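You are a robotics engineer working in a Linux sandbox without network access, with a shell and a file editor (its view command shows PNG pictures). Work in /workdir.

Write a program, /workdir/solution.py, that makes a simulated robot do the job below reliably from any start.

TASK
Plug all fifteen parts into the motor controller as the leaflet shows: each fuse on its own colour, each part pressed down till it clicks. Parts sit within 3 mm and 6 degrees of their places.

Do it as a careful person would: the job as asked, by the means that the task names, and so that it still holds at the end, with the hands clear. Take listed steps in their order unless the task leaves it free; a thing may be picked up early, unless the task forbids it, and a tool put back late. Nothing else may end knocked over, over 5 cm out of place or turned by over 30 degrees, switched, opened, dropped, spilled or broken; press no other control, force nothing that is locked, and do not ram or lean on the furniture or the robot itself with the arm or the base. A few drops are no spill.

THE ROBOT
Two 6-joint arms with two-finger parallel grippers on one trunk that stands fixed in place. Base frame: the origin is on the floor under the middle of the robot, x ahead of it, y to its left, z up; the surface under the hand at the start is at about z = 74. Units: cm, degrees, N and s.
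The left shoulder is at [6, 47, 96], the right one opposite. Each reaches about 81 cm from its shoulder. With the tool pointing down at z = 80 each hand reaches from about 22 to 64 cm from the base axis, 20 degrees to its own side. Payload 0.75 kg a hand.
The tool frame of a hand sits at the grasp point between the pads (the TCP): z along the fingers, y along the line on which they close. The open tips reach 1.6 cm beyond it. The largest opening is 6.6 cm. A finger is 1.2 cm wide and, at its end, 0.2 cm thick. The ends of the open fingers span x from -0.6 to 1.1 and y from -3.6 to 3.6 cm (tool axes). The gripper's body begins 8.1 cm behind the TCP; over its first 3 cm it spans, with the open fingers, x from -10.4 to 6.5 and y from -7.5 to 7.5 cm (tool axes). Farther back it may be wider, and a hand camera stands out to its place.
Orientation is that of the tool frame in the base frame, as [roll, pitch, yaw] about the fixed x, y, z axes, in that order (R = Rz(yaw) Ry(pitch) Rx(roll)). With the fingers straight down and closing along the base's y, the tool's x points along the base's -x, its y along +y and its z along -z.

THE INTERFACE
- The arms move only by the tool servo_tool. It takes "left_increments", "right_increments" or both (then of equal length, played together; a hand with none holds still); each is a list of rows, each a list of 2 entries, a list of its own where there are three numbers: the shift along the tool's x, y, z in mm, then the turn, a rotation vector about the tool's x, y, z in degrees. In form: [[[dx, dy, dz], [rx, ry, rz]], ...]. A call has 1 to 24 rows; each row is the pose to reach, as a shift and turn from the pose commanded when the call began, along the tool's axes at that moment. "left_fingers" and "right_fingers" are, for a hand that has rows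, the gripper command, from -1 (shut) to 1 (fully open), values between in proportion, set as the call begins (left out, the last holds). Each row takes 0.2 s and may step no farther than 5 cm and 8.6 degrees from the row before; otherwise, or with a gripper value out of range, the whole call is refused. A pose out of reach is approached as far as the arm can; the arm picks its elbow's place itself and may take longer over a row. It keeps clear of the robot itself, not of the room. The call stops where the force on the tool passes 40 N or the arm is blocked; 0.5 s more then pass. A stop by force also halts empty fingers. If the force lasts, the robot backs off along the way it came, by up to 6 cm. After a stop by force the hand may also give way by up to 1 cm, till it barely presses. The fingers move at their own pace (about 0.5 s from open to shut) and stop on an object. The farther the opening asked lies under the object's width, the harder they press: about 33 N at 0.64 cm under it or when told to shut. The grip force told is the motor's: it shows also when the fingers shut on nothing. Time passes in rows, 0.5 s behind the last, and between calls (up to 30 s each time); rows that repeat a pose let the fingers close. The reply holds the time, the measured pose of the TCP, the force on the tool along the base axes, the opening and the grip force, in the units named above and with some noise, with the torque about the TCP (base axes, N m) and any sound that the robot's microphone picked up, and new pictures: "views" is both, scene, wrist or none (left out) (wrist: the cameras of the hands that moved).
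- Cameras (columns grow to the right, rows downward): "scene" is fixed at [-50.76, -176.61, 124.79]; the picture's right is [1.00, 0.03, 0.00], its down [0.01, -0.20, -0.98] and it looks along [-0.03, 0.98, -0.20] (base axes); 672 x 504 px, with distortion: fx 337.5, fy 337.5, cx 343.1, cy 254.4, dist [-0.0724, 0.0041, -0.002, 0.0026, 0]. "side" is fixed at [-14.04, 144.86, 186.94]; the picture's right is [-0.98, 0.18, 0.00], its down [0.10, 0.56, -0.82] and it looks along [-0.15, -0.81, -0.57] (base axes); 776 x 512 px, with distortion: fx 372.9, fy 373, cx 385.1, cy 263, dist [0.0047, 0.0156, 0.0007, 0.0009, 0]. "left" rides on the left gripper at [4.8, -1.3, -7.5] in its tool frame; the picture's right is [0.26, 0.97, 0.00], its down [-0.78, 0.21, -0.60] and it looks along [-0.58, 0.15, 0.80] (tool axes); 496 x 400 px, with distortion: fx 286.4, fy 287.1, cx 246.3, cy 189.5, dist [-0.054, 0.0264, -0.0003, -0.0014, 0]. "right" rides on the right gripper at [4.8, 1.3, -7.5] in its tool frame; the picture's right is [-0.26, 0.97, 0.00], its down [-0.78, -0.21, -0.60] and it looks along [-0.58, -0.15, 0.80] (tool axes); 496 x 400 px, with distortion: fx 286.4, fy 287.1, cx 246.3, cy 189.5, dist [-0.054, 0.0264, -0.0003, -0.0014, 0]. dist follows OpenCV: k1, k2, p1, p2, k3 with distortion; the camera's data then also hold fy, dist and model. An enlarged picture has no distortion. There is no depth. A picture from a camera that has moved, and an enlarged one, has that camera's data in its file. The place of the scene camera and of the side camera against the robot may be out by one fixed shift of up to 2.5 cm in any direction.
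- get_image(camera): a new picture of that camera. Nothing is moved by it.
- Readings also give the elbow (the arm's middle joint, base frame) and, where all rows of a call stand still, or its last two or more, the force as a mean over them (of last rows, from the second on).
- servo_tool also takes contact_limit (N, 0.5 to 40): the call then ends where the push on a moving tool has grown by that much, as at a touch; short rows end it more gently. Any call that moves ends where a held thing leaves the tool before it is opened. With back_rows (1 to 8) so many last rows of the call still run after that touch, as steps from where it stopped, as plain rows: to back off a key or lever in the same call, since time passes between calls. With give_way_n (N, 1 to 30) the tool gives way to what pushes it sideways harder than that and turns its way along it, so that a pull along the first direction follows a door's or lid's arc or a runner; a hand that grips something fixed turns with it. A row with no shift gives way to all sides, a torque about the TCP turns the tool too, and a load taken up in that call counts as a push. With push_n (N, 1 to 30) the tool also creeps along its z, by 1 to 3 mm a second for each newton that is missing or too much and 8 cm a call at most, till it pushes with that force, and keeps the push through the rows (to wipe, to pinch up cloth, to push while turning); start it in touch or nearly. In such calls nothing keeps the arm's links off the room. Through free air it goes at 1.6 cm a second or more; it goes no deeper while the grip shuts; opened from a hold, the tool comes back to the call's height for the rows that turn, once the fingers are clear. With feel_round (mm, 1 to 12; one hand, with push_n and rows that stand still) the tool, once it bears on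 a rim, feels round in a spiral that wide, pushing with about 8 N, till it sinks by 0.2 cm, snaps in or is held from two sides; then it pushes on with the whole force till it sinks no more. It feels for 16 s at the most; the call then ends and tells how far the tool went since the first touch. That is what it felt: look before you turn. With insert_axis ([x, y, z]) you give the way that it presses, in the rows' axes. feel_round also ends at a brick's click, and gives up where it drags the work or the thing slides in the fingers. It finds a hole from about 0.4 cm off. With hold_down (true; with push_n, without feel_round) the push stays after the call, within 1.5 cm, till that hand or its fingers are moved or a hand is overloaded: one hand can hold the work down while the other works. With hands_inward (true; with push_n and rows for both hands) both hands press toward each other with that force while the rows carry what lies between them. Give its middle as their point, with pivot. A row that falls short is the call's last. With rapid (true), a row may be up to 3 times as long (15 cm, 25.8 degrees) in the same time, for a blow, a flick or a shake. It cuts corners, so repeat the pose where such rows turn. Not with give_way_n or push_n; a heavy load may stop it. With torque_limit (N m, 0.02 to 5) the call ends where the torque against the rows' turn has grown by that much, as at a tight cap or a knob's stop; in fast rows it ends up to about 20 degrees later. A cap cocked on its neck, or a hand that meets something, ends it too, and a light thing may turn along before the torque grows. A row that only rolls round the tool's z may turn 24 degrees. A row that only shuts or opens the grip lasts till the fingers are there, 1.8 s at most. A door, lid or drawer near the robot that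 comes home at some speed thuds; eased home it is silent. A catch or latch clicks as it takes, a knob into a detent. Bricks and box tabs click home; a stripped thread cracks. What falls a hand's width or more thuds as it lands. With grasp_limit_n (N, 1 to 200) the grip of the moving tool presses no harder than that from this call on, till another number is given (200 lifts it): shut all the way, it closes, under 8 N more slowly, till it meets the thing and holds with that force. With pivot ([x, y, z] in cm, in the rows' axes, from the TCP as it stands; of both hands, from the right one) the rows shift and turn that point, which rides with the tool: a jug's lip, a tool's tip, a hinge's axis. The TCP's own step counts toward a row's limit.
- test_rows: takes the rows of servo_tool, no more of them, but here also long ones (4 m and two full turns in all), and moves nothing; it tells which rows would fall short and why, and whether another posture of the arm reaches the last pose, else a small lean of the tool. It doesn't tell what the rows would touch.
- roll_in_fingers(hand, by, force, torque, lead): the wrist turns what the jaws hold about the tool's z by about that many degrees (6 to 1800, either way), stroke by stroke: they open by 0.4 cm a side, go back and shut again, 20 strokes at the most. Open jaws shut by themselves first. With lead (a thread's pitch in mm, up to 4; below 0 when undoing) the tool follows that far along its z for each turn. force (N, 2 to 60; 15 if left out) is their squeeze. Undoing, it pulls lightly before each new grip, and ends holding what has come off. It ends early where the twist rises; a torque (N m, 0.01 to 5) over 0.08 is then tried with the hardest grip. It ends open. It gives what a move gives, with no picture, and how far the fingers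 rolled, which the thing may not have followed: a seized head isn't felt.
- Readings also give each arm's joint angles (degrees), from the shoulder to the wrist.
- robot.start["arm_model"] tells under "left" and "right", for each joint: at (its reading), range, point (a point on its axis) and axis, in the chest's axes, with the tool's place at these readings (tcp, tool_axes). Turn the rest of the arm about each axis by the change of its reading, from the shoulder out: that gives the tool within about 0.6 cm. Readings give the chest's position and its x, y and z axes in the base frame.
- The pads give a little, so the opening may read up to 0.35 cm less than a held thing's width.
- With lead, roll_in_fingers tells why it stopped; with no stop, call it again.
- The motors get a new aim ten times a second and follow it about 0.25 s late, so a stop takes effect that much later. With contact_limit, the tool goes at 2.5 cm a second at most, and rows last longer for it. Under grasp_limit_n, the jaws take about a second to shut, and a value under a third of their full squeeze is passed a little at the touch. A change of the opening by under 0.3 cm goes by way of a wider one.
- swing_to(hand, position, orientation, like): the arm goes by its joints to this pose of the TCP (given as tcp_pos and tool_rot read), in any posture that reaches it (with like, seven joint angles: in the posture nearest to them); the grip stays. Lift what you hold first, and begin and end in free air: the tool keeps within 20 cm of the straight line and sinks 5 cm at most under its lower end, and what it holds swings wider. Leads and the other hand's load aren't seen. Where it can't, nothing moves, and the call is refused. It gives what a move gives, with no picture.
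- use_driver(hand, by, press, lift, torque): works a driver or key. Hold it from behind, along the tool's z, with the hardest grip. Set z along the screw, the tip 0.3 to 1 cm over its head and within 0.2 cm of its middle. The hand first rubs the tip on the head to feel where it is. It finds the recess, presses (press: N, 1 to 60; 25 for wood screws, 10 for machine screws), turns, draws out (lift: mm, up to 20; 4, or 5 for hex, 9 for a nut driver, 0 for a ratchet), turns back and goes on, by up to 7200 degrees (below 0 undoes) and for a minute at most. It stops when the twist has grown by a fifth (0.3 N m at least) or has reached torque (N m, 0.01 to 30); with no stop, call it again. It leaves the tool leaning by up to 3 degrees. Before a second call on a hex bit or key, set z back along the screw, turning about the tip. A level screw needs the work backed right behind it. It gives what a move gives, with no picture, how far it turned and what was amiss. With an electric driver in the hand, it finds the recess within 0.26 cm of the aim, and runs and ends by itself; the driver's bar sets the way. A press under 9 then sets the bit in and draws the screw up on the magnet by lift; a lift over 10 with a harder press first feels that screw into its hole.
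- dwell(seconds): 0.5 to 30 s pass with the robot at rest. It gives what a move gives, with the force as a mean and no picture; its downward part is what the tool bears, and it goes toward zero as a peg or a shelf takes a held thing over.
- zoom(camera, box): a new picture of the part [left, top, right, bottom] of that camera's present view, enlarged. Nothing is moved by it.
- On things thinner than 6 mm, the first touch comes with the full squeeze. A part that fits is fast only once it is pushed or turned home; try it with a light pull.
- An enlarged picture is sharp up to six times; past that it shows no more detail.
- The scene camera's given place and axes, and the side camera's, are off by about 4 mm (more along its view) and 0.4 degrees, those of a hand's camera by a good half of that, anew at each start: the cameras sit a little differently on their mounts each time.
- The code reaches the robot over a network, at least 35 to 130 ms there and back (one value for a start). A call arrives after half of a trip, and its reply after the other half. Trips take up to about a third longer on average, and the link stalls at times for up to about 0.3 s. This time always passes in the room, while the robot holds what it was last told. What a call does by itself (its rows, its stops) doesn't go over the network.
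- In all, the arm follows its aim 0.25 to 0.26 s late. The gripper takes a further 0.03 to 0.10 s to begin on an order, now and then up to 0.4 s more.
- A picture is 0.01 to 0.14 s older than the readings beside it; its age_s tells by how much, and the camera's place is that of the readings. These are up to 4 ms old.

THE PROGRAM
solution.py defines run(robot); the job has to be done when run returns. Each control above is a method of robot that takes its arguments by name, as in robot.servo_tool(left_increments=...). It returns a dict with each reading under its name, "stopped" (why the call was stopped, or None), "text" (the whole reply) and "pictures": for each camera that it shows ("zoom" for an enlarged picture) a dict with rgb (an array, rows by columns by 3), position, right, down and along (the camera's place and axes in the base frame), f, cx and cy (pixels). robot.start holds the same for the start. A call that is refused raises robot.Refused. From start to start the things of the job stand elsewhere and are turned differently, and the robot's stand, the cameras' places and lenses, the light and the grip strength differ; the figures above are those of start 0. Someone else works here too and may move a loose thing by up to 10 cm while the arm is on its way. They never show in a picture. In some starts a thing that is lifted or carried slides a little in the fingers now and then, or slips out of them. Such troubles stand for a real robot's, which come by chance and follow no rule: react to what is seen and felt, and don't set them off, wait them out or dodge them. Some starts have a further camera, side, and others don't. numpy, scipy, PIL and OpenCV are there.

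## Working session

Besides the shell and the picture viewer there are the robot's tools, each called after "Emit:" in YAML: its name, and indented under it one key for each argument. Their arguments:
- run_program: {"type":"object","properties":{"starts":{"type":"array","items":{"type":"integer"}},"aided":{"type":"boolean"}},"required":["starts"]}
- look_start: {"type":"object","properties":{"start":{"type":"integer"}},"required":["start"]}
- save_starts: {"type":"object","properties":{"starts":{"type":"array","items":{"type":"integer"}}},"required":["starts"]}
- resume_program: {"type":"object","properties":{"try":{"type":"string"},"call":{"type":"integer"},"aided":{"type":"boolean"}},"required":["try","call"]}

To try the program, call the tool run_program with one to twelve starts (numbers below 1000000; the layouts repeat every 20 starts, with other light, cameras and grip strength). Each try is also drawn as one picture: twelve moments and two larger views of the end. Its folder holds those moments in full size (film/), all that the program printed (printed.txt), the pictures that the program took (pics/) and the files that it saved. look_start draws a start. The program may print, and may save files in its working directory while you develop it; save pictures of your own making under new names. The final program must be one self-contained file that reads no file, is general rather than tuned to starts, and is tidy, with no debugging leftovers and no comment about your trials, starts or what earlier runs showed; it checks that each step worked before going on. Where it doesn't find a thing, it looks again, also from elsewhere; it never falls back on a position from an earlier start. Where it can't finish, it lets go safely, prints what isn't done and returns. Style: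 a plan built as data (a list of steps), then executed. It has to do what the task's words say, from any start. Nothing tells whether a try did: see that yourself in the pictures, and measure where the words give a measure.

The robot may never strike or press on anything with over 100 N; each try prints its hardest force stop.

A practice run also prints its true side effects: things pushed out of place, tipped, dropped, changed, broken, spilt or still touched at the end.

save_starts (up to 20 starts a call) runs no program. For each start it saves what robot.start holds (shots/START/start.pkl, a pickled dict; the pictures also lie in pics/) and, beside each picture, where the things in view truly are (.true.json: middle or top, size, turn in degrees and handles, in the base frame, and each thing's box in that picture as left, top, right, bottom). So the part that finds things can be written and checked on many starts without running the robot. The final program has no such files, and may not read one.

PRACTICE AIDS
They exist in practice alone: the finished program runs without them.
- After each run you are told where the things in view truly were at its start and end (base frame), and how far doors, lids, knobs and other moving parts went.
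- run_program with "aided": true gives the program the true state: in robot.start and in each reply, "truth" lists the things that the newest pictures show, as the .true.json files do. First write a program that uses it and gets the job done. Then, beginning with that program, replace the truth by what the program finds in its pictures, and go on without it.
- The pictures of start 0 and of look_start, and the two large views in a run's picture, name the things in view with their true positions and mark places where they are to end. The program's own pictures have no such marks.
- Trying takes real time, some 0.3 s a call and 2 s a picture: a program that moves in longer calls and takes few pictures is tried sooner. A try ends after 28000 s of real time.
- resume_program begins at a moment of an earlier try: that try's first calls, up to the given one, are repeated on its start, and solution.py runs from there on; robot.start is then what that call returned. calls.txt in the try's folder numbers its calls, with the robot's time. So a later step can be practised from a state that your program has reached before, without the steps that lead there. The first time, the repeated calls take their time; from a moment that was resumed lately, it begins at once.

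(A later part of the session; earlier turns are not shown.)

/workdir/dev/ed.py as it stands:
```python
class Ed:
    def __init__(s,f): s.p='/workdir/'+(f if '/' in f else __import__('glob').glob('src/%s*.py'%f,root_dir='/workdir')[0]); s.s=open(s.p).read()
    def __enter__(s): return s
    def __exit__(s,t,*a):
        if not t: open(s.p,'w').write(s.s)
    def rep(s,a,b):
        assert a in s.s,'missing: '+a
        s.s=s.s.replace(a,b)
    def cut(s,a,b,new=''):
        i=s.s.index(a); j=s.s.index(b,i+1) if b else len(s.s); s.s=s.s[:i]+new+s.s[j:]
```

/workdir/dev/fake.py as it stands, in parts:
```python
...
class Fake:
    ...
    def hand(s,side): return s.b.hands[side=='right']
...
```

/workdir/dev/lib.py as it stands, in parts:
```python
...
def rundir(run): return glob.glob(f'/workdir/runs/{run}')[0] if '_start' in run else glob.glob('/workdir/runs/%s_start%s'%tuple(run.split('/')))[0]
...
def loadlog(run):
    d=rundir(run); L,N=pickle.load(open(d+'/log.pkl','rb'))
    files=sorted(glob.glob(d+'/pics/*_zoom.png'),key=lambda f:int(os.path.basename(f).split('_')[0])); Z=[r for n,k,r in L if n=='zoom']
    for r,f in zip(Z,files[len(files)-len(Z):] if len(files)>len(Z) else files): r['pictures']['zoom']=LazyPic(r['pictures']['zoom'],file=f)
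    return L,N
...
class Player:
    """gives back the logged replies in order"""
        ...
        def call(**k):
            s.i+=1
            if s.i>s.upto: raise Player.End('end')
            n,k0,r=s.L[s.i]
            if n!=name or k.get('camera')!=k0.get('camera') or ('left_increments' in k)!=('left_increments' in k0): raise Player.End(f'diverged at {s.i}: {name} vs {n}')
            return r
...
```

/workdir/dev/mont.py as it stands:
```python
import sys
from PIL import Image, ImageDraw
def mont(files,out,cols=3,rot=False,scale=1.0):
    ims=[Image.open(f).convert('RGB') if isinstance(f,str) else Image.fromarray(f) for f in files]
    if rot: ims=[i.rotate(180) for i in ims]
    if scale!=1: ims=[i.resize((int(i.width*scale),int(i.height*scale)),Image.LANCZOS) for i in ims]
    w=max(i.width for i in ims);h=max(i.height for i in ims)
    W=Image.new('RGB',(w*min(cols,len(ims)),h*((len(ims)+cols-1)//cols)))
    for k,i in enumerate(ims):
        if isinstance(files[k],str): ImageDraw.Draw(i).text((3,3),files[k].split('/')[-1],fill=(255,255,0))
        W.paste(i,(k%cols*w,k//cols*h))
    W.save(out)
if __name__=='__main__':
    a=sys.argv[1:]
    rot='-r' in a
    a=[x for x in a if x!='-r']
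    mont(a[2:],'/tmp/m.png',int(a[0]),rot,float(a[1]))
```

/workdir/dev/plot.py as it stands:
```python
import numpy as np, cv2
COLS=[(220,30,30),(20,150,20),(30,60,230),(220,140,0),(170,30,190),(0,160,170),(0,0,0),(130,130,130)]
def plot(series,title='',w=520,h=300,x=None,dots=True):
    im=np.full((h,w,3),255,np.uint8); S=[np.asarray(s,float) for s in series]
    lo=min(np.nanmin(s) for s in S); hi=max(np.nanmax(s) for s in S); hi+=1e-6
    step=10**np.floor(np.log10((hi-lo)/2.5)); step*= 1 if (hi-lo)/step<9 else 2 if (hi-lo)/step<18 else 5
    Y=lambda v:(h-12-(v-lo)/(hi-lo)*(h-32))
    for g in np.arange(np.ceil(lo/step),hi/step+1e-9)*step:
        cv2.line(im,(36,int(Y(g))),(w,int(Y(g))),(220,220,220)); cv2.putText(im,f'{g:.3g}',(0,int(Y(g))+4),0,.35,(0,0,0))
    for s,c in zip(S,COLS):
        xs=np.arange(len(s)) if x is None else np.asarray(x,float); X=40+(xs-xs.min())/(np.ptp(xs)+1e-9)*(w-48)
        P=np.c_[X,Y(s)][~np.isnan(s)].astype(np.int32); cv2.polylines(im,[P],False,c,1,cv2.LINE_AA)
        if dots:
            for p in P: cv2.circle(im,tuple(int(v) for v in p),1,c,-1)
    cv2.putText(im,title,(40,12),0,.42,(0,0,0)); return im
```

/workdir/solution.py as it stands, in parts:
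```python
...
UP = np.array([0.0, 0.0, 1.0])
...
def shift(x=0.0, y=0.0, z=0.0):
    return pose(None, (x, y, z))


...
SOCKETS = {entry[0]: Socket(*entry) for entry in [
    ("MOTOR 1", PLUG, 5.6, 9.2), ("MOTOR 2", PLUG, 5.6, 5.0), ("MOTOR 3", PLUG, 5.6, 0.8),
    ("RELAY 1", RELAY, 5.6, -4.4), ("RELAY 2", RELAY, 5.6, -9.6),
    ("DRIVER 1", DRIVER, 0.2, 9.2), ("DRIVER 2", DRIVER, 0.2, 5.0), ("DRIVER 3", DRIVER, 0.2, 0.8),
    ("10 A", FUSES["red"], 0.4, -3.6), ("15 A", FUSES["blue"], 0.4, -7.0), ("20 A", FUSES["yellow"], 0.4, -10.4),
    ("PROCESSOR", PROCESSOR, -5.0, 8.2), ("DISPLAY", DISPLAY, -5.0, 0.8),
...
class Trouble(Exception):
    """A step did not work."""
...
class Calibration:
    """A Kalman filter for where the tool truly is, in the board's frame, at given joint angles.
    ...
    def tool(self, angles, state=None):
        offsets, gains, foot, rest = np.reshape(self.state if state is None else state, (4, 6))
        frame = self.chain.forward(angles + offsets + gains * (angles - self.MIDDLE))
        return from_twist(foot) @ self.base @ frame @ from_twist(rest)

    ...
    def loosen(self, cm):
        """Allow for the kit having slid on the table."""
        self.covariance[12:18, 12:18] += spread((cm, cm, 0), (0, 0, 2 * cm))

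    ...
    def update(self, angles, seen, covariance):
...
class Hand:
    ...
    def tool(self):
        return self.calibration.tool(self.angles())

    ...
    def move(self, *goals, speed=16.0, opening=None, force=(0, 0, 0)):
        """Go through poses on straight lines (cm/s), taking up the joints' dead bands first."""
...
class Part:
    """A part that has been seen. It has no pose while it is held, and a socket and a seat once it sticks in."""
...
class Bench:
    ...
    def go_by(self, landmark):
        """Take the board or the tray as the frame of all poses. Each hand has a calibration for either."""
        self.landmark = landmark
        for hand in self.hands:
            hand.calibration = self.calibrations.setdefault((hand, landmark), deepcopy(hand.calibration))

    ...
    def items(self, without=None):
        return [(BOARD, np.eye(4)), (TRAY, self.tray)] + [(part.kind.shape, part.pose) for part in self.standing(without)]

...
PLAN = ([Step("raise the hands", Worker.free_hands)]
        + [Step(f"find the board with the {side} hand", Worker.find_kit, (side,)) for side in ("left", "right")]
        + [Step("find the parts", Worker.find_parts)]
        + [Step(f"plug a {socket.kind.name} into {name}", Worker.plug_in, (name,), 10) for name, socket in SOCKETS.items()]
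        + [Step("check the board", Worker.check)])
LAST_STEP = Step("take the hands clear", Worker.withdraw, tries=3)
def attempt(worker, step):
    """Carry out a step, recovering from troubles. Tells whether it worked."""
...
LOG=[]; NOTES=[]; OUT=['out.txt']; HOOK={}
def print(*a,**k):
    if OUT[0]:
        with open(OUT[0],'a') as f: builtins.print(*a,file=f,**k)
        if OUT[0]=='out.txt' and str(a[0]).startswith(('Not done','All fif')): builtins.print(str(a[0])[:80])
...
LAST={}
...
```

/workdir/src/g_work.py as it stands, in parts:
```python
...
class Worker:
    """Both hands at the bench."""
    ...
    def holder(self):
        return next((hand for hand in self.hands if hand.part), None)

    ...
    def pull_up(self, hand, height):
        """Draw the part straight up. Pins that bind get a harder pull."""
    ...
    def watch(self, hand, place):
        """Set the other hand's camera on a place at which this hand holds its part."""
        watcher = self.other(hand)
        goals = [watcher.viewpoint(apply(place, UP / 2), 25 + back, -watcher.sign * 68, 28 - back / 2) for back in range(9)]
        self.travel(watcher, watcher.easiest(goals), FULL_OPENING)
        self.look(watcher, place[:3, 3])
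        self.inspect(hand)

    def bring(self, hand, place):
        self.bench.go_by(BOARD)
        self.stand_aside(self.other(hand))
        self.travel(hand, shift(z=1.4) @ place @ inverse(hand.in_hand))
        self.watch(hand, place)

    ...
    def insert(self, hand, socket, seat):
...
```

```bash
cd /workdir && cat dev/harness.py dev/mk.sh dev/e10.py dev/sum.sh dev/log.sh dev/pulls.py; ls; ls runs 2>/dev/null | tail
```

```text
# ---- development harness ----
import pickle, time, traceback, builtins
np.set_printoptions(precision=2, suppress=True, linewidth=220)
LOG=[]; NOTES=[]; OUT=['out.txt']; HOOK={}
def print(*a,**k):
    if OUT[0]:
        with open(OUT[0],'a') as f: builtins.print(*a,file=f,**k)
        if OUT[0]=='out.txt' and str(a[0]).startswith(('Not done','All fif')): builtins.print(str(a[0])[:80])
class Spy:
    def __init__(s, robot): s._r=robot; s.start=robot.start; s.Refused=robot.Refused; LOG.append(('start',{},robot.start))
    def __getattr__(s, name):
        def call(**k):
            r=getattr(s._r,name)(**k); keep=dict(r)
            if name=='zoom': keep['pictures']={'zoom':{a:b for a,b in r['pictures']['zoom'].items() if a!='rgb'}}
            LOG.append((name,k,keep))
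            extra=[l for l in r['text'].split('\n') if l and not l.startswith(('t:','left_','right_','chest','truth')) and 'joints allow' not in l and 'f, cx' not in l and '.png' not in l and 'stops so far' not in l]
            if (extra and name!='zoom') or r['stopped'] or 'heard' in r: print('   #',len(LOG)-1,name,'t',r.get('t'),'|',' / '.join(extra)[:400])
            return r
        return call
def note(**k): NOTES.append(dict(k,call=len(LOG)-1))
def tw(t): return np.r_[t[:3],np.asarray(t[3:])/DEG]
def wrap(owner,name,after=None,before=None):
    inner=getattr(owner,name) if owner else globals()[name]
    def outer(*a,**k):
        b=before(*a,**k) if before else None
        r=inner(*a,**k)
        if after: after(r,b,*a,**k)
        if name in HOOK: HOOK[name](r,b,*a,**k)
        return r
    setattr(owner,name,outer) if owner else globals().__setitem__(name,outer)
LAST={}
def N(): return len(LOG)-1
def state(h): return f"F {h.reading('wrist_force')} op {h.reading('opening')} {h.reading('grip_force')}"
wrap(None,'align',lambda r,b,*a,**k:LAST.update(fit=r))
wrap(Hand,'move',lambda r,b,h,*g,**k:print(N(),'  move',h.side[0],h.tool()[:3,3],'miss',tw(difference(h.tool(),g[-1])),state(h),*(['held',tw(to_twist(h.held()))] if h.part else [])))
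wrap(Hand,'press',lambda r,b,h,f,*a,**k:print(N(),'  press',h.side[0],f[0],k,'went',tw(difference(h.tool(),b)),state(h),*(['held',tw(to_twist(h.held()))] if h.part else [])),lambda h,f,**k:LAST.update(force=f[0]) or h.tool())
wrap(Bench,'register',lambda r,b,s,h,v,*a,**k:print(N(),'  reg',h.side[0],'%.2f'%LAST['fit'].score,LAST['fit'].points,tw(difference(h.tool(),b)),'' if r else 'REG-FAILED'),lambda s,h,*a,**k:h.tool())
wrap(Bench,'sight',lambda r,b,s,kind,guess,*a,**k:print(N(),'  sight',kind.name,'%.2f %.1f'%(r.edges,r.misfit),LAST['fit'].points,'at',tw(to_twist(r.pose)),'by',tw(difference(r.pose,guess))))
wrap(None,'find_board',lambda r,b,*a:print(N(),'board',r is not None and tw(to_twist(r))))
wrap(None,'next_move',lambda r,b,bench,part,o,s,*a:print(N(),'==',s.name,'t',round(bench.hands[0].link.readings['t']),r.grasp.hand.side[0],r.grasp.yaw,r.grasp.tilt,'held' if part.pose is None else np.round(part.pose[:2,3]),'->','seat' if r.plugging else 'mat',np.round(turn_vector(r.place)/DEG),'c%.0f'%r.cost))
wrap(Bench,'find',lambda r,b,s,k,*a,**kw:print(N(),' find',k.name,kw,'%.2f'%r.merit,r.pose is not None and tw(to_twist(r.pose))))
def rel(h,p):
    o=h.outward(p[:3,3]); v=difference(h.held(),p); return 'mm %s rot %s'%(np.round(np.array([o,np.cross(UP,o),UP])@v[:3]*10,1),np.round(v[3:]/DEG,1))
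wrap(Hand,'slide',lambda r,b,h,w,f,*a,**k:print(N(),'  slide',h.side[0],w,'went',tw(difference(h.tool(),b)),state(h)),lambda h,*a,**k:h.tool())
wrap(Worker,'bring',None,lambda w,h,p:LAST.update(place=p))
wrap(Worker,'inspect',lambda r,b,w,h:print(N(),' > seen',rel(h,LAST['place']),'slip',np.round(tw(difference(h.in_hand,b))*[10,10,10,1,1,1],1)),lambda w,h:h.in_hand)
wrap(Worker,'enter',lambda r,b,w,h,m:print(N(),' entered',r,rel(h,m)))
wrap(Worker,'press_home',lambda r,b,w,h,k,s:print(N(),' home',h.part.clicked,'' if w.link.clicks>b else 'SILENT',LAST['force']),lambda w,*a:w.link.clicks)
wrap(Worker,'release',lambda r,p,w,h:print(N(),' released',np.round(tw(difference(p.pose,p.seat if p.socket else LAST['place']))*[10,10,10,1,1,1],1)),lambda w,h:h.part)
def which(robot):
    K={(27.7, 8.06, 108.31, 31.53, -15.89, 107.46): 0, (34.35, 69.55, 102.63, 30.41, -73.74, 102.05): 1, (42.4, 75.99, 99.48, 35.09, -22.66, 107.68): 2, (34.09, 8.96, 102.63, 31.27, -16.36, 105.0): 3, (39.23, 13.95, 96.23, 36.95, -19.35, 101.86): 4, (32.46, 13.97, 103.16, 30.51, -73.77, 105.88): 5, (33.84, 9.76, 104.55, 30.44, -73.66, 100.59): 6, (34.44, 69.61, 105.35, 36.92, -19.41, 100.75): 7, (34.51, 69.59, 105.3, 30.94, -17.06, 105.74): 8, (28.12, 6.63, 108.41, 36.11, -20.98, 104.68): 9, (34.36, 69.51, 103.05, 30.41, -73.68, 100.59): 10, (34.46, 69.56, 104.83, 31.23, -16.59, 109.31): 11, (42.29, 75.87, 95.64, 35.58, -21.78, 104.33): 12, (34.32, 7.89, 99.51, 36.85, -19.55, 102.54): 13, (28.08, 6.54, 106.65, 31.76, -15.39, 106.81): 14, (32.6, 13.67, 105.9, 34.88, -22.94, 103.07): 15, (34.2, 8.61, 103.88, 36.7, -19.83, 104.17): 16, (34.21, 8.64, 103.29, 30.79, -17.35, 107.68): 17, (34.21, 8.46, 99.38, 35.35, -22.12, 106.05): 18, (32.98, 12.65, 105.45, 31.25, -16.45, 106.93): 19}
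    return K[min(K,key=lambda k:length(np.subtract(k,list(robot.start['left_tcp_pos'])+list(robot.start['right_tcp_pos']))))]
experiment=globals().get('run')
def run(robot):
    t0=time.time()
    try: experiment(Spy(robot))
    except Exception: print(traceback.format_exc()); builtins.print(traceback.format_exc()[-300:])
    builtins.print('calls',len(LOG),'real',round(time.time()-t0),'cpu',round(time.process_time()),'clicks',sum('snap' in str(r.get('heard')) for _,_,r in LOG))
    pickle.dump((LOG,NOTES),open('log.pkl','wb'))
#!/bin/bash
cd /workdir; cat src/[a-z]_*.py dev/harness.py "$@" > solution.py; python3 -m py_compile solution.py && rm -rf __pycache__
# later parts first
ORDER=["DRIVER 1","DRIVER 2","DRIVER 3","PROCESSOR","DISPLAY","10 A","15 A","20 A","SPEED","TORQUE"]
PLAN[4:-1]=[s for n in ORDER for s in PLAN if s.arguments==(n,)]
#!/bin/bash
# short account of runs
exec python3 /workdir/dev/sum.py "$@"
#!/bin/bash
# log.sh run/start from to [pattern]
d=/workdir/runs/${1%/*}_start${1#*/}
awk -v a=$2 -v b=$3 '{n=($1=="#")?$2:$1; if(n+0>0) c=n+0} c>=a&&c<=b' $d/out.txt | grep -E "${4:-==|seen|press|slide|move|#|While|released|entered}" | sed -E 's/ +/ /g; s/\[ /[/g; s/ \]/]/g; s/np.float64//; s/ held .*//; s/\{\} //' | cut -c1-170
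import sys,glob,re
import numpy as np
R={}
for d in sorted(sum((glob.glob('/workdir/runs/%s_start*'%r) for r in sys.argv[1:]),[])):
    on=0
    for l in open(d+'/out.txt'):
        m=re.match(r'(\d+) == (.*) t (\d+) (.) (\S+) (\S+) (.*) -> (\w+)',l)
        if m: key=m[2]; mat='-11' in m[7] or 'held' in m[7]; on=0
        if "'opening': 0" in l and not mat: on=1; R.setdefault(key,[]).append('')
        elif on and ' move ' in l:
            v=[float(x) for x in re.findall(r'-?\d+\.?\d*',l.split('miss')[1])[:3]]
            R[key][-1]+='(%d,%d,%d)'%tuple(np.round(np.array(v)*10)); on=v[2]<-.2
        elif on and 'stopped' in l: R[key][-1]+='STOP'; on=0
for k,v in R.items(): print(k,' '.join(v))
dev
old
pics
runs
shots
sols
solution.py
src
start0
024_start15
024_start16
025_start17
025_start18
025_start19
025_start20
026_start17
026_start18
026_start19
026_start20
```

```bash
cd /workdir && python3 dev/pulls.py 024 025 026 && dev/log.sh 026/17 60 100 'move|press|#|While|sight|=='
```

```text
MOTOR 1 (0,1,3) (2,2,4) (3,2,6) (-1,0,-9)(3,2,13) (-1,0,-10)STOP (4,2,9) (2,1,6) (3,2,8)
MOTOR 2 (2,1,4) (4,3,9) (3,2,5) (3,1,6) (2,1,5) (2,1,6) (2,2,5) (3,1,5)
MOTOR 3 (2,0,4) (4,2,6) (2,1,6) (1,1,5) (2,1,6) (2,2,7) (3,2,8) (2,2,6)
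RELAY 1 (-2,1,-1) (-1,1,-2) (3,-1,3) (0,0,-1) (1,-1,2) (2,-1,4) (-2,1,-2) (1,-1,3)
RELAY 2 (2,-1,4) (2,-3,4) (2,-2,3) (2,-2,4) (1,-1,5) (1,-1,2) (1,-1,2) (1,-1,3)
DRIVER 1 (2,-1,3) (1,0,4) (1,0,3) (1,-1,4) (2,-1,3) (2,-1,4) (3,-1,4) (2,-1,5) (2,-1,4)
DRIVER 2 (0,0,3) (1,-1,4) (1,0,3) (0,-1,2) (-3,0,-11)(-3,0,-11)(-3,0,-11)(-3,0,-10)STOP (2,-2,5) (2,-1,4) (1,0,3)
DRIVER 3 (1,-1,6) (1,-1,4) (1,-1,4) (2,-2,4)
PROCESSOR (1,0,3) (2,0,3) (2,1,3)
DISPLAY (1,0,4) (2,-1,6) (3,-1,6)
10 A (1,0,3) (1,0,5) (2,0,4)
15 A (1,0,4) (2,1,4) (1,1,4)
20 A (3,2,6) (3,2,7) (2,3,5)
SPEED (2,0,5) (2,-1,7) (2,0,6)
TORQUE (1,1,3) (2,0,4) (2,0,3)
60 press l 1 {'opening': 2.79} went [0.02 0.01 0.02 0.06 -0.07 -0.04] F [-6.9, 6.2, 0.8] op 2.77 0.1
61 move l [-0.06 9.21 6.04] miss [0.02 0.05 -0.06 0.06 -0.14 0.08] F [4.5, -4.8, -8.0] op 2.77 0.1
63 sight driver 0.64 1.1 1072 at [0.26 9.23 0.27 0.91 -3.98 -0.4] by [0.01 -0. 0.1 -0.16 -3.38 -0.32]
63 sight driver 0.64 1.1 1069 at [0.26 9.23 0.27 0.92 -4.02 -0.41] by [0.01 -0. 0.1 -0.15 -3.42 -0.32]
63 == DRIVER 2 t 74 l 0 40 [1. 22.] -> seat [0. 0. 0.] c3
64 move r [-11.87 -25.94 10.08] miss [0.13 0.06 0.08 0.17 -0.09 -0.03] F [12.0, 5.1, -4.2] op 6.59 0.1
65 move l [0.74 22.27 4.65] miss [0.13 0.13 0.04 -0.13 0.15 -0.26] F [1.0, -1.7, 4.5] op 2.77 0.1
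66 sight driver 0.72 0.9 285 at [1.07 22.11 -1.19 -0.19 -0.6 -0.1] by [0.08 -0.03 -0.01 -0.23 -0.43 -0.05]
67 move l [0.69 22.08 2.91] miss [0.03 -0.04 0.02 -0.12 0.16 -0.12] F [2.8, -2.3, 4.4] op 2.77 0.1
68 sight driver 0.72 0.8 320 at [1.09 22.09 -1.2 -0.46 -1.06 -0.15] by [0.02 -0.02 -0.01 -0.26 -0.46 -0.05]
69 move l [0.71 22.02 1.99] miss [0.05 -0.1 -0.08 -0.16 0.15 -0.14] F [1.8, -1.7, 3.9] op 2.77 0.1
70 press l 1.5 {'opening': 0, 'grasp_limit_n': 200} went [-0.04 -0.15 0.07 -0.04 -0.13 -0.27] F [-1.7, 0.8, 0.4] op 1.12 24.2
71 move l [0.36 21.91 2.08] miss [-0.31 0.05 -1.08 0.22 1.01 0.3] F [17.6, -9.8, -23.7] op 1.12 24.1
72 move l [0.34 21.89 2.08] miss [-0.33 0.03 -1.08 0.41 1.02 -0.2] F [20.6, -14.9, -29.1] op 1.12 24.6
73 move l [0.33 21.86 2.1] miss [-0.34 -0. -1.06 0.47 1.02 -0.29] F [11.2, -8.3, -30.6] op 1.12 24.4
74 move l [0.33 21.86 2.13] miss [-0.34 -0. -1.03 0.64 1.14 -0.32] F [8.2, -5.9, -26.5] op 1.12 24.2
 # 75 servo_tool t 91.2 | stopped in row 4 (left hand): the force on the tool passed its limit at 40 N (the readings are from after the stop); the commanded pose is now t
While trying to plug a driver into DRIVER 2: stopped in row 4 (left hand): the force on the tool passed its limit at 40 N (the readings are from after the stop); the comm
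 # 76 servo_tool t 92.8 | stopped in row 5 (left hand): the force on the tool passed its limit at 40 N (the readings are from after the stop); the commanded pose is now t
While trying to plug a driver into DRIVER 2: stopped in row 5 (left hand): the force on the tool passed its limit at 40 N (the readings are from after the stop); the comm
 # 77 servo_tool t 94.7 | stopped in row 5 (left hand): the force on the tool passed its limit at 40 N (the readings are from after the stop); the commanded pose is now t
While trying to plug a driver into DRIVER 2: stopped in row 5 (left hand): the force on the tool passed its limit at 40 N (the readings are from after the stop); the comm
 # 78 servo_tool t 96.4 | stopped in row 5 (left hand): the force on the tool passed its limit at 40 N (the readings are from after the stop); the commanded pose is now t
While trying to plug a driver into DRIVER 2: stopped in row 5 (left hand): the force on the tool passed its limit at 40 N (the readings are from after the stop); the comm
 # 79 servo_tool t 98.1 | stopped in row 5 (left hand): the force on the tool passed its limit at 40 N (the readings are from after the stop); the commanded pose is now t
While trying to plug a driver into DRIVER 2: stopped in row 5 (left hand): the force on the tool passed its limit at 40 N (the readings are from after the stop); the comm
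 # 80 servo_tool t 99.9 | stopped in row 5 (left hand): the force on the tool passed its limit at 40 N (the readings are from after the stop); the commanded pose is now t
While trying to plug a driver into DRIVER 2: stopped in row 5 (left hand): the force on the tool passed its limit at 40 N (the readings are from after the stop); the comm
 # 81 servo_tool t 101.6 | stopped in row 5 (left hand): the force on the tool passed its limit at 40 N (the readings are from after the stop); the commanded pose is now 
While trying to plug a driver into DRIVER 2: stopped in row 5 (left hand): the force on the tool passed its limit at 40 N (the readings are from after the stop); the comm
 # 82 servo_tool t 103.3 | stopped in row 5 (left hand): the force on the tool passed its limit at 40 N (the readings are from after the stop); the commanded pose is now 
While trying to plug a driver into DRIVER 2: stopped in row 5 (left hand): the force on the tool passed its limit at 40 N (the readings are from after the stop); the comm
 # 83 servo_tool t 105.4 | stopped in row 5 (left hand): the force on the tool passed its limit at 40 N (the readings are from after the stop); the commanded pose is now 
While trying to plug a driver into DRIVER 2: stopped in row 5 (left hand): the force on the tool passed its limit at 40 N (the readings are from after the stop); the comm
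84 move l [-1.23 22.26 2.29] miss [-0.2 0.07 -1.56 0.38 1.15 0.44] F [15.6, -8.9, -32.3] op 1.12 23.8
 # 85 servo_tool t 107.8 | stopped in row 2 (left hand): the force on the tool passed its limit at 40 N (the readings are from after the stop); the commanded pose is now 
While trying to plug a driver into DRIVER 2: stopped in row 2 (left hand): the force on the tool passed its limit at 40 N (the readings are from after the stop); the comm
 # 86 servo_tool t 109.6 | stopped in row 5 (left hand): the force on the tool passed its limit at 40 N (the readings are from after the stop); the commanded pose is now 
While trying to take the hands clear: stopped in row 5 (left hand): the force on the tool passed its limit at 40 N (the readings are from after the stop); the commanded p
87 move l [-1.55 22.33 2.35] miss [-0.19 0.02 -1.55 0.28 1.1 0.07] F [15.7, -11.0, -33.0] op 1.12 24.5
 # 88 servo_tool t 112.8 | stopped in row 5 (left hand): the force on the tool passed its limit at 40 N (the readings are from after the stop); the commanded pose is now 
While trying to take the hands clear: stopped in row 5 (left hand): the force on the tool passed its limit at 40 N (the readings are from after the stop); the commanded p
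 # 89 servo_tool t 114.7 | stopped in row 5 (left hand): the force on the tool passed its limit at 40 N (the readings are from after the stop); the commanded pose is now 
While trying to take the hands clear: stopped in row 5 (left hand): the force on the tool passed its limit at 40 N (the readings are from after the stop); the commanded p
```

```bash
cd /workdir && ls dev; cat dev/lib.py | head -60; grep -l "log.pkl" dev/*.py; ls runs/026_start17 runs/026_start17/pics | head -30
```

```text
armk.py
ba.py
ba1.pkl
ba_board.py
base0.py
bench.py
cams.pkl
collect.py
colours.py
e0.py
e1.py
e10.py
e2.py
e3.py
e4.py
e5.py
e6.py
e7.py
e8.py
e9.py
ed.py
fake.py
fing.py
fits
geo.py
harness.py
ik.py
insp.py
kin.py
lag.py
lag2.py
last.py
lib.py
log.sh
mk.sh
mkreplay.py
mont.py
plot.py
pm.py
pulls.py
reg.py
routes.py
sum.py
sum.sh
t_find.py
views.pkl
x1.py
import glob,sys,pickle,time,os
for _f in sorted(glob.glob('/workdir/src/*.py')): exec(compile(open(_f).read(),_f,'exec'))
sys.path.insert(0,'/workdir/dev')
from mont import mont
from plot import plot
from scipy.optimize import least_squares
from PIL import Image
np.set_printoptions(precision=2,suppress=True,linewidth=200)
def tw(t): return np.r_[t[:3],np.asarray(t[3:])/DEG]
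NOM=[(PROCESSOR,49,-24.25),(DISPLAY,63,24.5),(DRIVER,56,26.9),(DRIVER,56,21.6),(DRIVER,56,16.3),(PLUG,63,-17.3),(PLUG,63,-22.6),(PLUG,63,-27.9),(RELAY,49,25),(RELAY,49,17.5),(FUSES['red'],56,-22.6),(FUSES['blue'],56,-27.9),(FUSES['yellow'],56,-17.3),(KNOB,63,17),(KNOB,49,-17.3)]
def rundir(run): return glob.glob(f'/workdir/runs/{run}')[0] if '_start' in run else glob.glob('/workdir/runs/%s_start%s'%tuple(run.split('/')))[0]
class LazyPic(dict):
    def __missing__(s,k): return np.array(Image.open(s['file']).convert('RGB'))
def loadlog(run):
    d=rundir(run); L,N=pickle.load(open(d+'/log.pkl','rb'))
    files=sorted(glob.glob(d+'/pics/*_zoom.png'),key=lambda f:int(os.path.basename(f).split('_')[0])); Z=[r for n,k,r in L if n=='zoom']
    for r,f in zip(Z,files[len(files)-len(Z):] if len(files)>len(Z) else files): r['pictures']['zoom']=LazyPic(r['pictures']['zoom'],file=f)
    return L,N
class Replay:
    class Refused(Exception): pass
    def __init__(s,L): s.L=L; s.start=L[0][2]; s.link=Link(s)
    def seek(s,i):
        s.i=i; s.link.readings=dict([r for n,k,r in s.L[:i+1] if 'left_tcp_pos' in r][-1])
    def zoom(s,**k): return s.L[s.i][2]
    def zooms(s,side=None): return [i for i,(n,k,r) in enumerate(s.L) if n=='zoom' and side in (None,k['camera'])]
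def overlay(view,items,movers=None,scale=1,rot=True,spacing=3,text=None,gamma=0.8):
    d=Drawing(view,items); im=cv2.resize((255*(np.clip(view.smooth,0,255)/255)**gamma).astype(np.uint8),None,fx=scale,fy=scale,interpolation=cv2.INTER_CUBIC)
    for i in (range(len(items)) if movers is None else movers):
        for u in view.project(d.edge_points(i,spacing)[0]):
            u=np.round((u+.5)*scale-.5).astype(int); im[u[1]:u[1]+1+(scale>2),u[0]:u[0]+1+(scale>2)]=(0,255,255) if i else (255,255,0)
    im=np.ascontiguousarray(im[::-1,::-1]) if rot else im
    if text: cv2.putText(im,text,(4,16),0,.55,(0,0,0),3); cv2.putText(im,text,(4,16),0,.55,(255,255,0),1)
    return im
def nominal(run='012/5'):
    R=Replay(loadlog(run)[0]); hands=[Hand(R.link,s) for s in ('left','right')]; b=Bench(hands)
    for h in hands: h.calibration=Calibration(h.chain,shift(55,-.5,76.42))
    b.parts=[Part(k,shift(x-55,y+.5,PAD_Z-k.in_foam)) for k,x,y in NOM]
    return b
class Player:
    """gives back the logged replies in order"""
    class Refused(Exception): pass
    class End(BaseException): pass
    def __init__(s,L,upto=None): s.L=L; s.start=L[0][2]; s.i=0; s.upto=upto or len(L)-1
    def __getattr__(s,name):
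        def call(**k):
            s.i+=1
            if s.i>s.upto: raise Player.End('end')
            n,k0,r=s.L[s.i]
            if n!=name or k.get('camera')!=k0.get('camera') or ('left_increments' in k)!=('left_increments' in k0): raise Player.End(f'diverged at {s.i}: {name} vs {n}')
            return r
        return call
def replay(run,exp,upto=None,hooks={},out='/tmp/replay.txt',src=None):
    """run exp (file) against a logged run. src: the solution.py of that time (default: present src)"""
    import builtins
    G={'__name__':'builtins'}
    if src: exec(compile(open(src).read(),src,'exec'),G)
    else:
        for f in sorted(glob.glob('/workdir/src/*.py'))+['/workdir/dev/harness.py']+([exp] if exp else []): exec(compile(open(f).read(),f,'exec'),G)
    G['OUT'][0]=out; open(out,'w'); G['HOOK'].update({k:(lambda *a,_f=f,**kw:_f(G,*a,**kw)) for k,f in hooks.items()})
    try: G['experiment'](G['Spy'](Player(loadlog(run)[0],upto)))
dev/base0.py
dev/geo.py
dev/harness.py
dev/lib.py
dev/pm.py
runs/026_start17:
calls.txt
film
film.png
log.pkl
out.txt
pics
printed.txt
solution.py

runs/026_start17/pics:
000_left.json
000_left.png
000_right.json
000_right.png
000_scene.json
000_scene.png
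000_side.json
000_side.png
007_zoom.json
007_zoom.png
009_zoom.json
009_zoom.png
012_zoom.json
012_zoom.png
014_zoom.json
014_zoom.png
018_zoom.json
018_zoom.png
020_zoom.json
```

```bash
cd /workdir && cat dev/mkreplay.py; echo ------; cat dev/x1.py; echo -----; sed -n 60,80p dev/lib.py; cat dev/fake.py | head -80
```

```text
# usage: mkreplay.py run first last zoomcall   -> solution.py that repeats these calls with a picture after each
exec(open('/workdir/dev/lib.py').read())
L,_=loadlog(sys.argv[1]); a,b,z=map(int,sys.argv[2:5])
open('/workdir/solution.py','w').write('C=%r\nZ=%r\ndef run(robot):\n    for n,k in C:\n        getattr(robot,n)(**k); robot.zoom(**Z)\n'%([(n,k) for n,k,r in L[a:b+1] if n!='zoom'],L[z][1]))
------

def show(hand,tag,goal=None):
    T=hand.tool()
    print(len(LOG)-1,tag,hand.side,'t',hand.link.readings['t'],T[:3,3],'' if goal is None else tw(difference(T,goal)),'F',hand.reading('wrist_force'),'op',hand.reading('opening'),hand.reading('grip_force'),'q',(hand.angles()/DEG).round())
NOM=[(PROCESSOR,49,-24.25),(DISPLAY,63,24.5),(DRIVER,56,26.9),(DRIVER,56,21.6),(DRIVER,56,16.3),(PLUG,63,-17.3),(PLUG,63,-22.6),(PLUG,63,-27.9),(RELAY,49,25),(RELAY,49,17.5),(FUSES['red'],56,-22.6),(FUSES['blue'],56,-27.9),(FUSES['yellow'],56,-17.3),(KNOB,63,17),(KNOB,49,-17.3)]
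def look(bench,hand,at=None,zoom=1,tag='',part=None,inhand=None,reaches=(12,4)):
    v=hand.picture(at,zoom); T=hand.tool()
    fit=bench.register(hand,v,without=part,held=[] if inhand is None else [(part.shape,inhand)],reaches=reaches)
    print(len(LOG)-1,'look',tag,hand.side,round(fit.score,2),fit.points,tw(difference(hand.tool(),T)))
    note(what='look',tag=tag,side=hand.side,camera=v.camera,tool=hand.tool(),opening=hand.reading('opening'),part=None if part is None else bench.parts.index(part),inhand=inhand,poses=[p.pose for p in bench.parts])
    return v
def setup(robot,sides=('left','right')):
    link=Link(robot); bench=Bench(); hands={s:Hand(link,s) for s in ('left','right')}
    for h in hands.values(): h.move(shift(38,h.sign*30,100)@pointing(0,0),speed=20)
    for s in sides:
        h=hands[s]
        h.move(shift(43,h.sign*4,100)@pointing(-h.sign*15,12),speed=20)
        v=h.picture(); m0=h.mount; f=find_mount(h,[(v,h.reading('opening'))]); print('mount',round(f.score,2),tw(to_twist(inverse(m0)@h.mount)))
        v.camera=h.tool()@h.mount
        assert bench.find_board(h,v)
        if not bench.parts:
            bench.fixed+=[Thing(PAD,shift(1.03,y)) for y in (22,-22)]
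            bench.parts=[Thing(k.shape,shift(x-55,y+.5,PAD_Z-max(0,k.pins-.06)),k) for k,x,y in NOM]
        print(bench.register(h,v).score)
        h.move(shift(-8,h.sign*10,14)@pointing(-h.sign*15,5),opening=3.3); v2=look(bench,h,reaches=(24,10,4))
        m0=h.mount; f=find_mount(h,[(v,6.59),(v2,h.reading('opening'))]); print('mount',round(f.score,2),tw(to_twist(inverse(m0)@h.mount))); bench.register(h,v2)
        h.move(shift(-8,h.sign*8,8)@pointing(-h.sign*25,30),opening=6.6); look(bench,h,reaches=(20,8,4))
        h.move(shift(-6,h.sign*20,11)@pointing(0,10)); look(bench,h,reaches=(20,8,4))
        print(tw(h.calibration.state[12:18]),h.calibration.state[:6]/DEG,h.calibration.state[6:12]*100)
        park(h)
    return link,bench,hands
def park(h): h.move(shift(-8,h.sign*28,12)@pointing(0,20))
def grasp_of(kind,yaw,tilt,margin=.2):
    sx,sy,low,high=kind.grip; R=pointing(yaw,tilt); t=tilt*DEG
    band=min(high-low-margin,1.6)
    back=np.clip((band/2-.5*np.sin(t))/np.cos(t),.35,1.0)
    z=low+margin+.5*np.sin(t)+back*np.cos(t)
    return shift(0,0,z)@R@shift(-.37,0,back-1.6)
def see_held(bench,hand,part,inhand,tag,zoom=2.2,reg=True):
    at=apply(hand.tool()@inhand,[0,0,.3])
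    v=look(bench,hand,at,zoom,tag,part,inhand); T=hand.tool(); items=[(part.shape,T@inhand)]+bench.items(part)+hand.fingers(T)
    fit=align([(v,items)],[0],pose(T[:3,:3],apply(T@inhand,[0,0,1.4])),spread((.15,.05,.15),(1,3,1)),(20,8,4),3)
    new=inverse(T)@fit.motion@T@inhand
    print('   held',round(fit.score,2),fit.points,'change',tw(difference(T@new,T@inhand)),'at',tw(to_twist(T@new)))
    NOTES[-1]['inhand']=new
    truth(part,T@new)
    return new
def truth(part,at):
    tr=LOG[-1][2].get('truth')
    if tr:
        c=apply(at,[0,0,part.kind.height/2])+[55,-.5,76.36]; tr=[t for t in tr if part.kind.name.split()[-1] in t['name'] and 'centre' in t]
        if tr: t=min(tr,key=lambda t:length(t['centre']-c)); print('   truth',t['name'],t['centre'],'mine',c,'yaw',t['yaw'],'tilt',t.get('tilt'))
def pick(bench,hand,part,yaw,tilt,margin=.2):
    k=part.kind; g=grasp_of(k,yaw,tilt,margin); width=abs(k.grip[1]*np.cos(yaw*DEG))+abs(k.grip[0]*np.sin(yaw*DEG)) if k is not KNOB else 2
    T=hand.tool(); G=part.pose@g
    hand.move(shift(0,0,max(0,7-T[2,3]))@T,shift(0,0,7-G[2,3])@G,opening=min(6.6,width+2.0))
    hand.move(shift(0,0,2.4)@G,speed=8); show(hand,'hover',G)
    for dz in (.7,0):
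        v=look(bench,hand,apply(part.pose,[0,0,1]),1.0 if dz else 1.6,'pick')
        fit=align([(v,[(part.shape,part.pose)]+bench.items(part)+hand.fingers(hand.tool()))],[0],part.pose,spread((.3,.3,.01),(.1,.1,3)),(12,4),3)
        print('   part',round(fit.score,2),fit.points,tw(difference(fit.motion@part.pose,part.pose))); part.pose=fit.motion@part.pose; G=part.pose@g
        hand.move(shift(0,0,dz)@G,speed=5); show(hand,'down',G)
    hand.settle(G,.13); show(hand,'settled',G)
    hand.stay(2,opening=0); show(hand,'shut',G)
    inhand=inverse(hand.tool())@part.pose
    inhand=see_held(bench,hand,part,inhand,'shut')
    T=hand.tool(); hand.move(shift(0,0,1.5)@T,speed=3); show(hand,'lift',T)
    hand.move(shift(0,0,5)@T,speed=8); show(hand,'lift',T)
    part.pose=None
    return see_held(bench,hand,part,inhand,'lifted')
def seat_of(name):
    _,k,x,y=[l for l in LEAFLET if l[0]==name][0]; return shift(x,y,SOCKET_Z-k.pins)
def insert(bench,hand,part,inhand,name,push=15,feel=3):
    seat=seat_of(name); depth=part.kind.pins or 1.05
    T=hand.tool(); G=seat@inverse(inhand)
    hand.move(shift(0,0,max(0,G[2,3]+5-T[2,3]))@T,shift(0,0,5)@G,speed=12); show(hand,'over',G)
    hand.move(shift(0,0,depth+1.2)@G,speed=6); show(hand,'hover',G)
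    inhand=see_held(bench,hand,part,inhand,'hover',1.6); G=seat@inverse(inhand)
    hand.settle(shift(0,0,depth+.4)@G,.12,3); show(hand,'near',G)
    inhand=see_held(bench,hand,part,inhand,'near'); G=seat@inverse(inhand)
    hand.settle(shift(0,0,depth+.2)@G,.1,3); show(hand,'nearer',G)
    axis=list(map(float,-hand.tool()[2,:3]))
    r=hand.stay(2,push_n=push,feel_round=feel,insert_axis=axis); show(hand,'felt',G)
    inhand=see_held(bench,hand,part,inhand,'felt')
    release(bench,hand,part,inhand)
def release(bench,hand,part,inhand):
    part.pose=hand.tool()@inhand
    hand.stay(1,opening=hand.reading('opening')+1.2); show(hand,'open')
    T=hand.tool(); hand.move(shift(0,0,2.5)@T,speed=6); hand.stay(1,opening=5)
    v=look(bench,hand,apply(part.pose,[0,0,1]),1.8,'after',part)
    fit=align([(v,[(part.shape,part.pose)]+bench.items(part)+hand.fingers(hand.tool()))],[0],part.pose,spread(.2,3),(16,6,4),3); part.pose=fit.motion@part.pose
    print('   RESULT',part.kind.name,round(fit.score,2),tw(to_twist(part.pose))); truth(part,part.pose)

def inspect(bench,hand,other,part,inhand):
    T0=hand.tool()
    look(bench,hand,None,1,'holes',part,inhand)
    for k,yaw in enumerate((20,65)):
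        P=shift(-10,0,10)@turn('z',-hand.sign*yaw)
        hand.move(P@inverse(inhand))
        if k==0: other.move(shift(-12,other.sign*7,8)@pointing(-other.sign*72,45),opening=6.6)
        v=other.picture(apply(hand.tool()@inhand,[0,0,1]),3.5)
        note(what='under',side=other.side,camera=v.camera,tool=other.tool(),holder=hand.tool(),opening=hand.reading('opening'),part=bench.parts.index(part),inhand=inhand)
    park(other); hand.move(shift(-9,hand.sign*6,8)@inverse(inhand))
def which(robot):
    K={(27.7, 8.06, 108.31): 0, (34.35, 69.55, 102.63): 1, (42.4, 75.99, 99.48): 2, (34.09, 8.96, 102.63): 3, (39.23, 13.95, 96.23): 4, (32.46, 13.97, 103.16): 5, (33.84, 9.76, 104.55): 6, (34.44, 69.61, 105.35): 7, (34.51, 69.59, 105.3): 8, (28.12, 6.63, 108.41): 9, (34.36, 69.51, 103.05): 10, (34.46, 69.56, 104.83): 11, (42.29, 75.87, 95.64): 12, (34.32, 7.89, 99.51): 13, (28.08, 6.54, 106.65): 14, (32.6, 13.67, 105.9): 15, (34.2, 8.61, 103.88): 16, (34.21, 8.64, 103.29): 17, (34.21, 8.46, 99.38): 18, (32.98, 12.65, 105.45): 19}
    return K[min(K,key=lambda k:length(np.subtract(k,robot.start['left_tcp_pos'])))]
-----
    try: G['experiment'](G['Spy'](Player(loadlog(run)[0],upto)))
    except Player.End as e: builtins.print(run,e)
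    except Exception as e: builtins.print(run,repr(e)[:200])
    return G
FIT=[]; _align=align
def align(*a,**k): FIT[:]=[_align(*a,**k)]; return FIT[-1]
def views_of(run,verbose=True,upto=None,parts=False):
    """register all views of a run anew, with the exact landmarks only"""
    L,_=loadlog(run); R=Replay(L); hands=[Hand(R.link,s) for s in ('left','right')]; b=Bench(hands); out=[]; ok=set()
    if parts: b.parts=nominal().parts
    for i in R.zooms():
        if upto and i>upto: break
        R.seek(i); h=hands[L[i][1]['camera']=='right']; v=h.picture()
        if h.side not in ok:
            find_mount(h,v)
            if first_calibration(h,v): ok.add(h.side)
            else: continue
        t=h.tool(); r=b.register(h,v); f=FIT[-1]
        if verbose: print(run,i,h.side[0],'%.2f'%f.score,f.points,tw(difference(h.tool(),t)))
        out.append((i,h.side,v,f.score))
    return out,b
# a crude stand-in for the robot, to catch programming errors before a real try
exec(open('/workdir/dev/lib.py').read())
class Fake:
    class Refused(Exception): pass
    def __init__(s):
        s.b=nominal(); s.start=s.b.hands[0].link.robot.start; s.r=s.b.hands[0].link.readings; s.C={h.side:h.read_pose() for h in s.b.hands}; s.q={h.side:h.angles() for h in s.b.hands}
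    def hand(s,side): return s.b.hands[side=='right']
    def go(s,h,T):
        qc=h.chain.backward(T); z=h.chain.slopes(qc)[2]; b=DEAD_BAND+np.abs(z)*DEAD_BAND_PER_LEVER; q=s.q[h.side]=np.clip(s.q[h.side],qc-z*SAG_PER_LEVER-b,qc-z*SAG_PER_LEVER+b); F=h.chain.forward(q)
        s.r.update({h.side+'_tcp_pos':F[:3,3].tolist(),h.side+'_tool_rot':Rotation.from_matrix(F[:3,:3]).as_euler('xyz',degrees=True).tolist(),h.side+'_joint angles':np.insert(q/DEG,2,0).tolist()})
    def swing_to(s,hand,position,orientation):
        s.C[hand]=pose(Rotation.from_euler('xyz',orientation,degrees=True).as_matrix(),position); s.go(s.hand(hand),s.C[hand]); return dict(s.r,text='',stopped=None)
    def servo_tool(s,**k):
        side='left' if 'left_increments' in k else 'right'; h=s.hand(side); C=s.C[side]; out={}
        for a,b in k[side+'_increments']: s.C[side]=C@from_twist(np.r_[np.array(a)/10,np.array(b)*DEG]); s.go(h,s.C[side])
        s.r['t']+=.6+.2*len(k[side+'_increments'])
        if side+'_fingers' in k:
            o=(k[side+'_fingers']+1)*3.3
            if o<.1:
                p=min((p for p in s.b.parts if p.pose is not None),key=lambda p:length(p.middle()-h.tool()[:3,3])); h.part=p; h.in_hand=inverse(h.tool())@p.pose; p.pose=None; y=apply(h.in_hand,p.kind.shape.points)[:,1]; o=np.ptp(y); h.in_hand=shift(y=-(y.min()+y.max())/2)@h.in_hand
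            elif h.part: h.part.pose=h.held(); h.part.pose[2,3]=max(h.part.pose[2,3],MAT_Z if h.part.pose[0,3]<-9 else h.part.kind.seat_z); h.part=None
            s.r[side+'_opening']=o
        if h.part:
            S=min(SOCKETS.values(),key=lambda S:length((S.seat-h.held())[:2,3])); d=(S.seat-h.held())[:3,3]
            if length(d[:2])<.6 and -d[2]<.8: h.in_hand=inverse(h.tool())@shift(*d[:2])@h.held()
        if h.part and abs(h.held()[1,3])<12 and -.6<h.held()[2,3]-h.part.kind.seat_z<0: out['heard']='snap'
        return dict(s.r,text='',stopped=None,**out)
    def zoom(s,camera,box):
        h=s.hand(camera); z=496/(box[2]-box[0]); pic=dict(rgb=np.zeros((400,496,3)),f=h.lens['f']*z,cx=(h.lens['cx']-box[0])*z,cy=(h.lens['cy']-box[1])*z)
        items=s.b.items()+[(fingertips(e.reading('opening')),e.tool()) for e in s.b.hands]+[(e.part.kind.shape,e.held()) for e in s.b.hands if e.part]
        d=Drawing(View(pic,h.tool()@h.mount),items); pic['rgb']=np.nan_to_num(np.vstack([a.colours for a,_ in items]+[[150]*3])[d.face],nan=100).astype(np.uint8)
        return dict(stopped=None,text='',pictures=dict(zoom=pic))
F=Fake(); exec(open('/workdir/dev/harness.py').read()); OUT[0]='/tmp/fake.txt'; open(OUT[0],'w')
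if len(sys.argv)>1: exec(open(sys.argv[1]).read()); which=lambda r:int(sys.argv[2])
experiment(Spy(F))
```

```bash
cd /workdir && cat > dev/mkresume.py <<'EOF'
# usage: mkresume.py run/start call exp.py  -> solution.py: present src, with the state that the run had after that call. exp.py defines go(w)
exec(open('/workdir/dev/lib.py').read())
import base64,zlib
run,upto=sys.argv[1],int(sys.argv[2]); cache='/tmp/state_%s_%d.pkl'%(run.replace('/','_'),upto)
if not os.path.exists(cache):
    G={'__name__':'builtins'}; src=rundir(run)+'/solution.py'; exec(compile(open(src).read(),src,'exec'),G); G['OUT'][0]=None; keep=[]
    G['wrap'](G['Worker'],'__init__',lambda r,b,w,*a:keep.append(w)); L=loadlog(run)[0]
    try: G['experiment'](Player(L,upto))
    except Player.End as e: print(e)
    w=keep[0]; b=w.bench; cal=lambda c:{k:v for k,v in vars(c).items() if k!='chain'}; lm=lambda l:'BOARD' if l is G['BOARD'] else 'TRAY'
    start=dict(L[0][2]); start['pictures']={k:dict(v,rgb=np.zeros(v['rgb'].shape,np.uint8)) for k,v in start['pictures'].items() if k in('left','right')}
    S=dict(start=start,readings={k:v for k,v in w.link.readings.items() if k!='pictures'},tray=b.tray,landmark=lm(b.landmark),cals={(h.side,lm(l)):cal(c) for (h,l),c in b.calibrations.items()},
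       parts=[dict(vars(p),kind=p.kind.name,socket=p.socket and p.socket.name) for p in b.parts],
       hands=[dict(mount=h.mount,command=h.command,in_hand=h.in_hand,band=getattr(h,'band',None),part=b.parts.index(h.part) if h.part else None) for h in w.hands])
    open(cache,'wb').write(zlib.compress(pickle.dumps(S)))
blob=base64.b64encode(open(cache,'rb').read()).decode()
open('/tmp/resume_part.py','w').write('''
import base64,zlib
def restored(robot):
    S=pickle.loads(zlib.decompress(base64.b64decode(%r))); now=robot.start; robot.start=S['start']; LOG[0]=('start',{},S['start']); w=Worker(robot); b=w.bench
    w.link.readings=dict(S['readings']); w.link.readings.update(now); kinds={s.kind.name:s.kind for s in SOCKETS.values()}
    b.tray=S['tray']; b.parts=[Part(**dict({k:v for k,v in p.items() if k in Part.__dataclass_fields__},kind=kinds[p['kind']],socket=SOCKETS.get(p['socket']))) for p in S['parts']]
    for p,o in zip(b.parts,S['parts']):
        if p.socket and 'seat' not in o: p.seat,p.clicked=p.socket.seat,True
    for h,s in zip(w.hands,S['hands']):
        vars(h).update(s); h.part=None if s['part'] is None else b.parts[s['part']]
        if h.part and not h.band: h.band=h.part.kind.bands[0]
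        for l in ('BOARD','TRAY'):
            if (h.side,l) in S['cals']: c=b.calibrations[h,globals()[l]]=Calibration(h.chain,np.eye(4)); vars(c).update(S['cals'][h.side,l])
    b.go_by(globals()[S['landmark']]); LAST['place']=np.eye(4); return w
def rest(w,names):
    for s in [s for n in names for s in PLAN if s.arguments==(n,)]+[LAST_STEP]: builtins.print(s.what,attempt(w,s))
def experiment(robot): go(restored(robot))
'''%blob)
os.system('/workdir/dev/mk.sh /tmp/resume_part.py '+sys.argv[3])
EOF
python3 - <<'EOF'
import sys; sys.path.insert(0,'/workdir/dev')
from ed import Ed
with Ed('g') as e:
    e.cut('    def pull_up(', '    def watch(', '''    def pull_up(self, hand, height):
        """Draw the part up in short tugs: a soft arm whose aim runs far ahead pulls askew, and the pins bind."""
        goal = hand.tool()[2, 3] + height
        for force in TUGS:
            hand.move(shift(z=0.1) @ hand.tool(), speed=0.3, force=force * UP)
            if hand.tool()[2, 3] > goal:
                break
        else:
            raise Trouble(f"the {hand.part.kind.name} is stuck")
        for each in self.hands:
            each.calibration.loosen(0.05)

''')
    e.rep('PRESSES = 10,', 'TUGS = 5, 5, 7, 7, 9, 9, 11, 11\nPRESSES = 10,')
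EOF
sed -n '/def pull_up/,/def bring/p' src/g_work.py
cat > dev/r1.py <<'EOF'
def go(w):
    w.pull_up(w.holder(),0.9); w.bring(w.holder(),shift(z=.8)@SOCKETS['DRIVER 2'].seat)
EOF
time python3 dev/mkresume.py 026/17 70 dev/r1.py
```

```text
    def pull_up(self, hand, height):
        """Draw the part up in short tugs: a soft arm whose aim runs far ahead pulls askew, and the pins bind."""
        goal = hand.tool()[2, 3] + height
        for force in TUGS:
            hand.move(shift(z=0.1) @ hand.tool(), speed=0.3, force=force * UP)
            if hand.tool()[2, 3] > goal:
                break
        else:
            raise Trouble(f"the {hand.part.kind.name} is stuck")
        for each in self.hands:
            each.calibration.loosen(0.05)

    def watch(self, hand, place):
        """Set the other hand's camera on a place at which this hand holds its part."""
        watcher = self.other(hand)
        goals = [watcher.viewpoint(apply(place, UP / 2), 25 + back, -watcher.sign * 68, 28 - back / 2) for back in range(9)]
        self.travel(watcher, watcher.easiest(goals), FULL_OPENING)
        self.look(watcher, place[:3, 3])
        self.inspect(hand)

    def bring(self, hand, place):
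end
real	0m10.610s
user	0m10.288s
sys	0m0.457s
```

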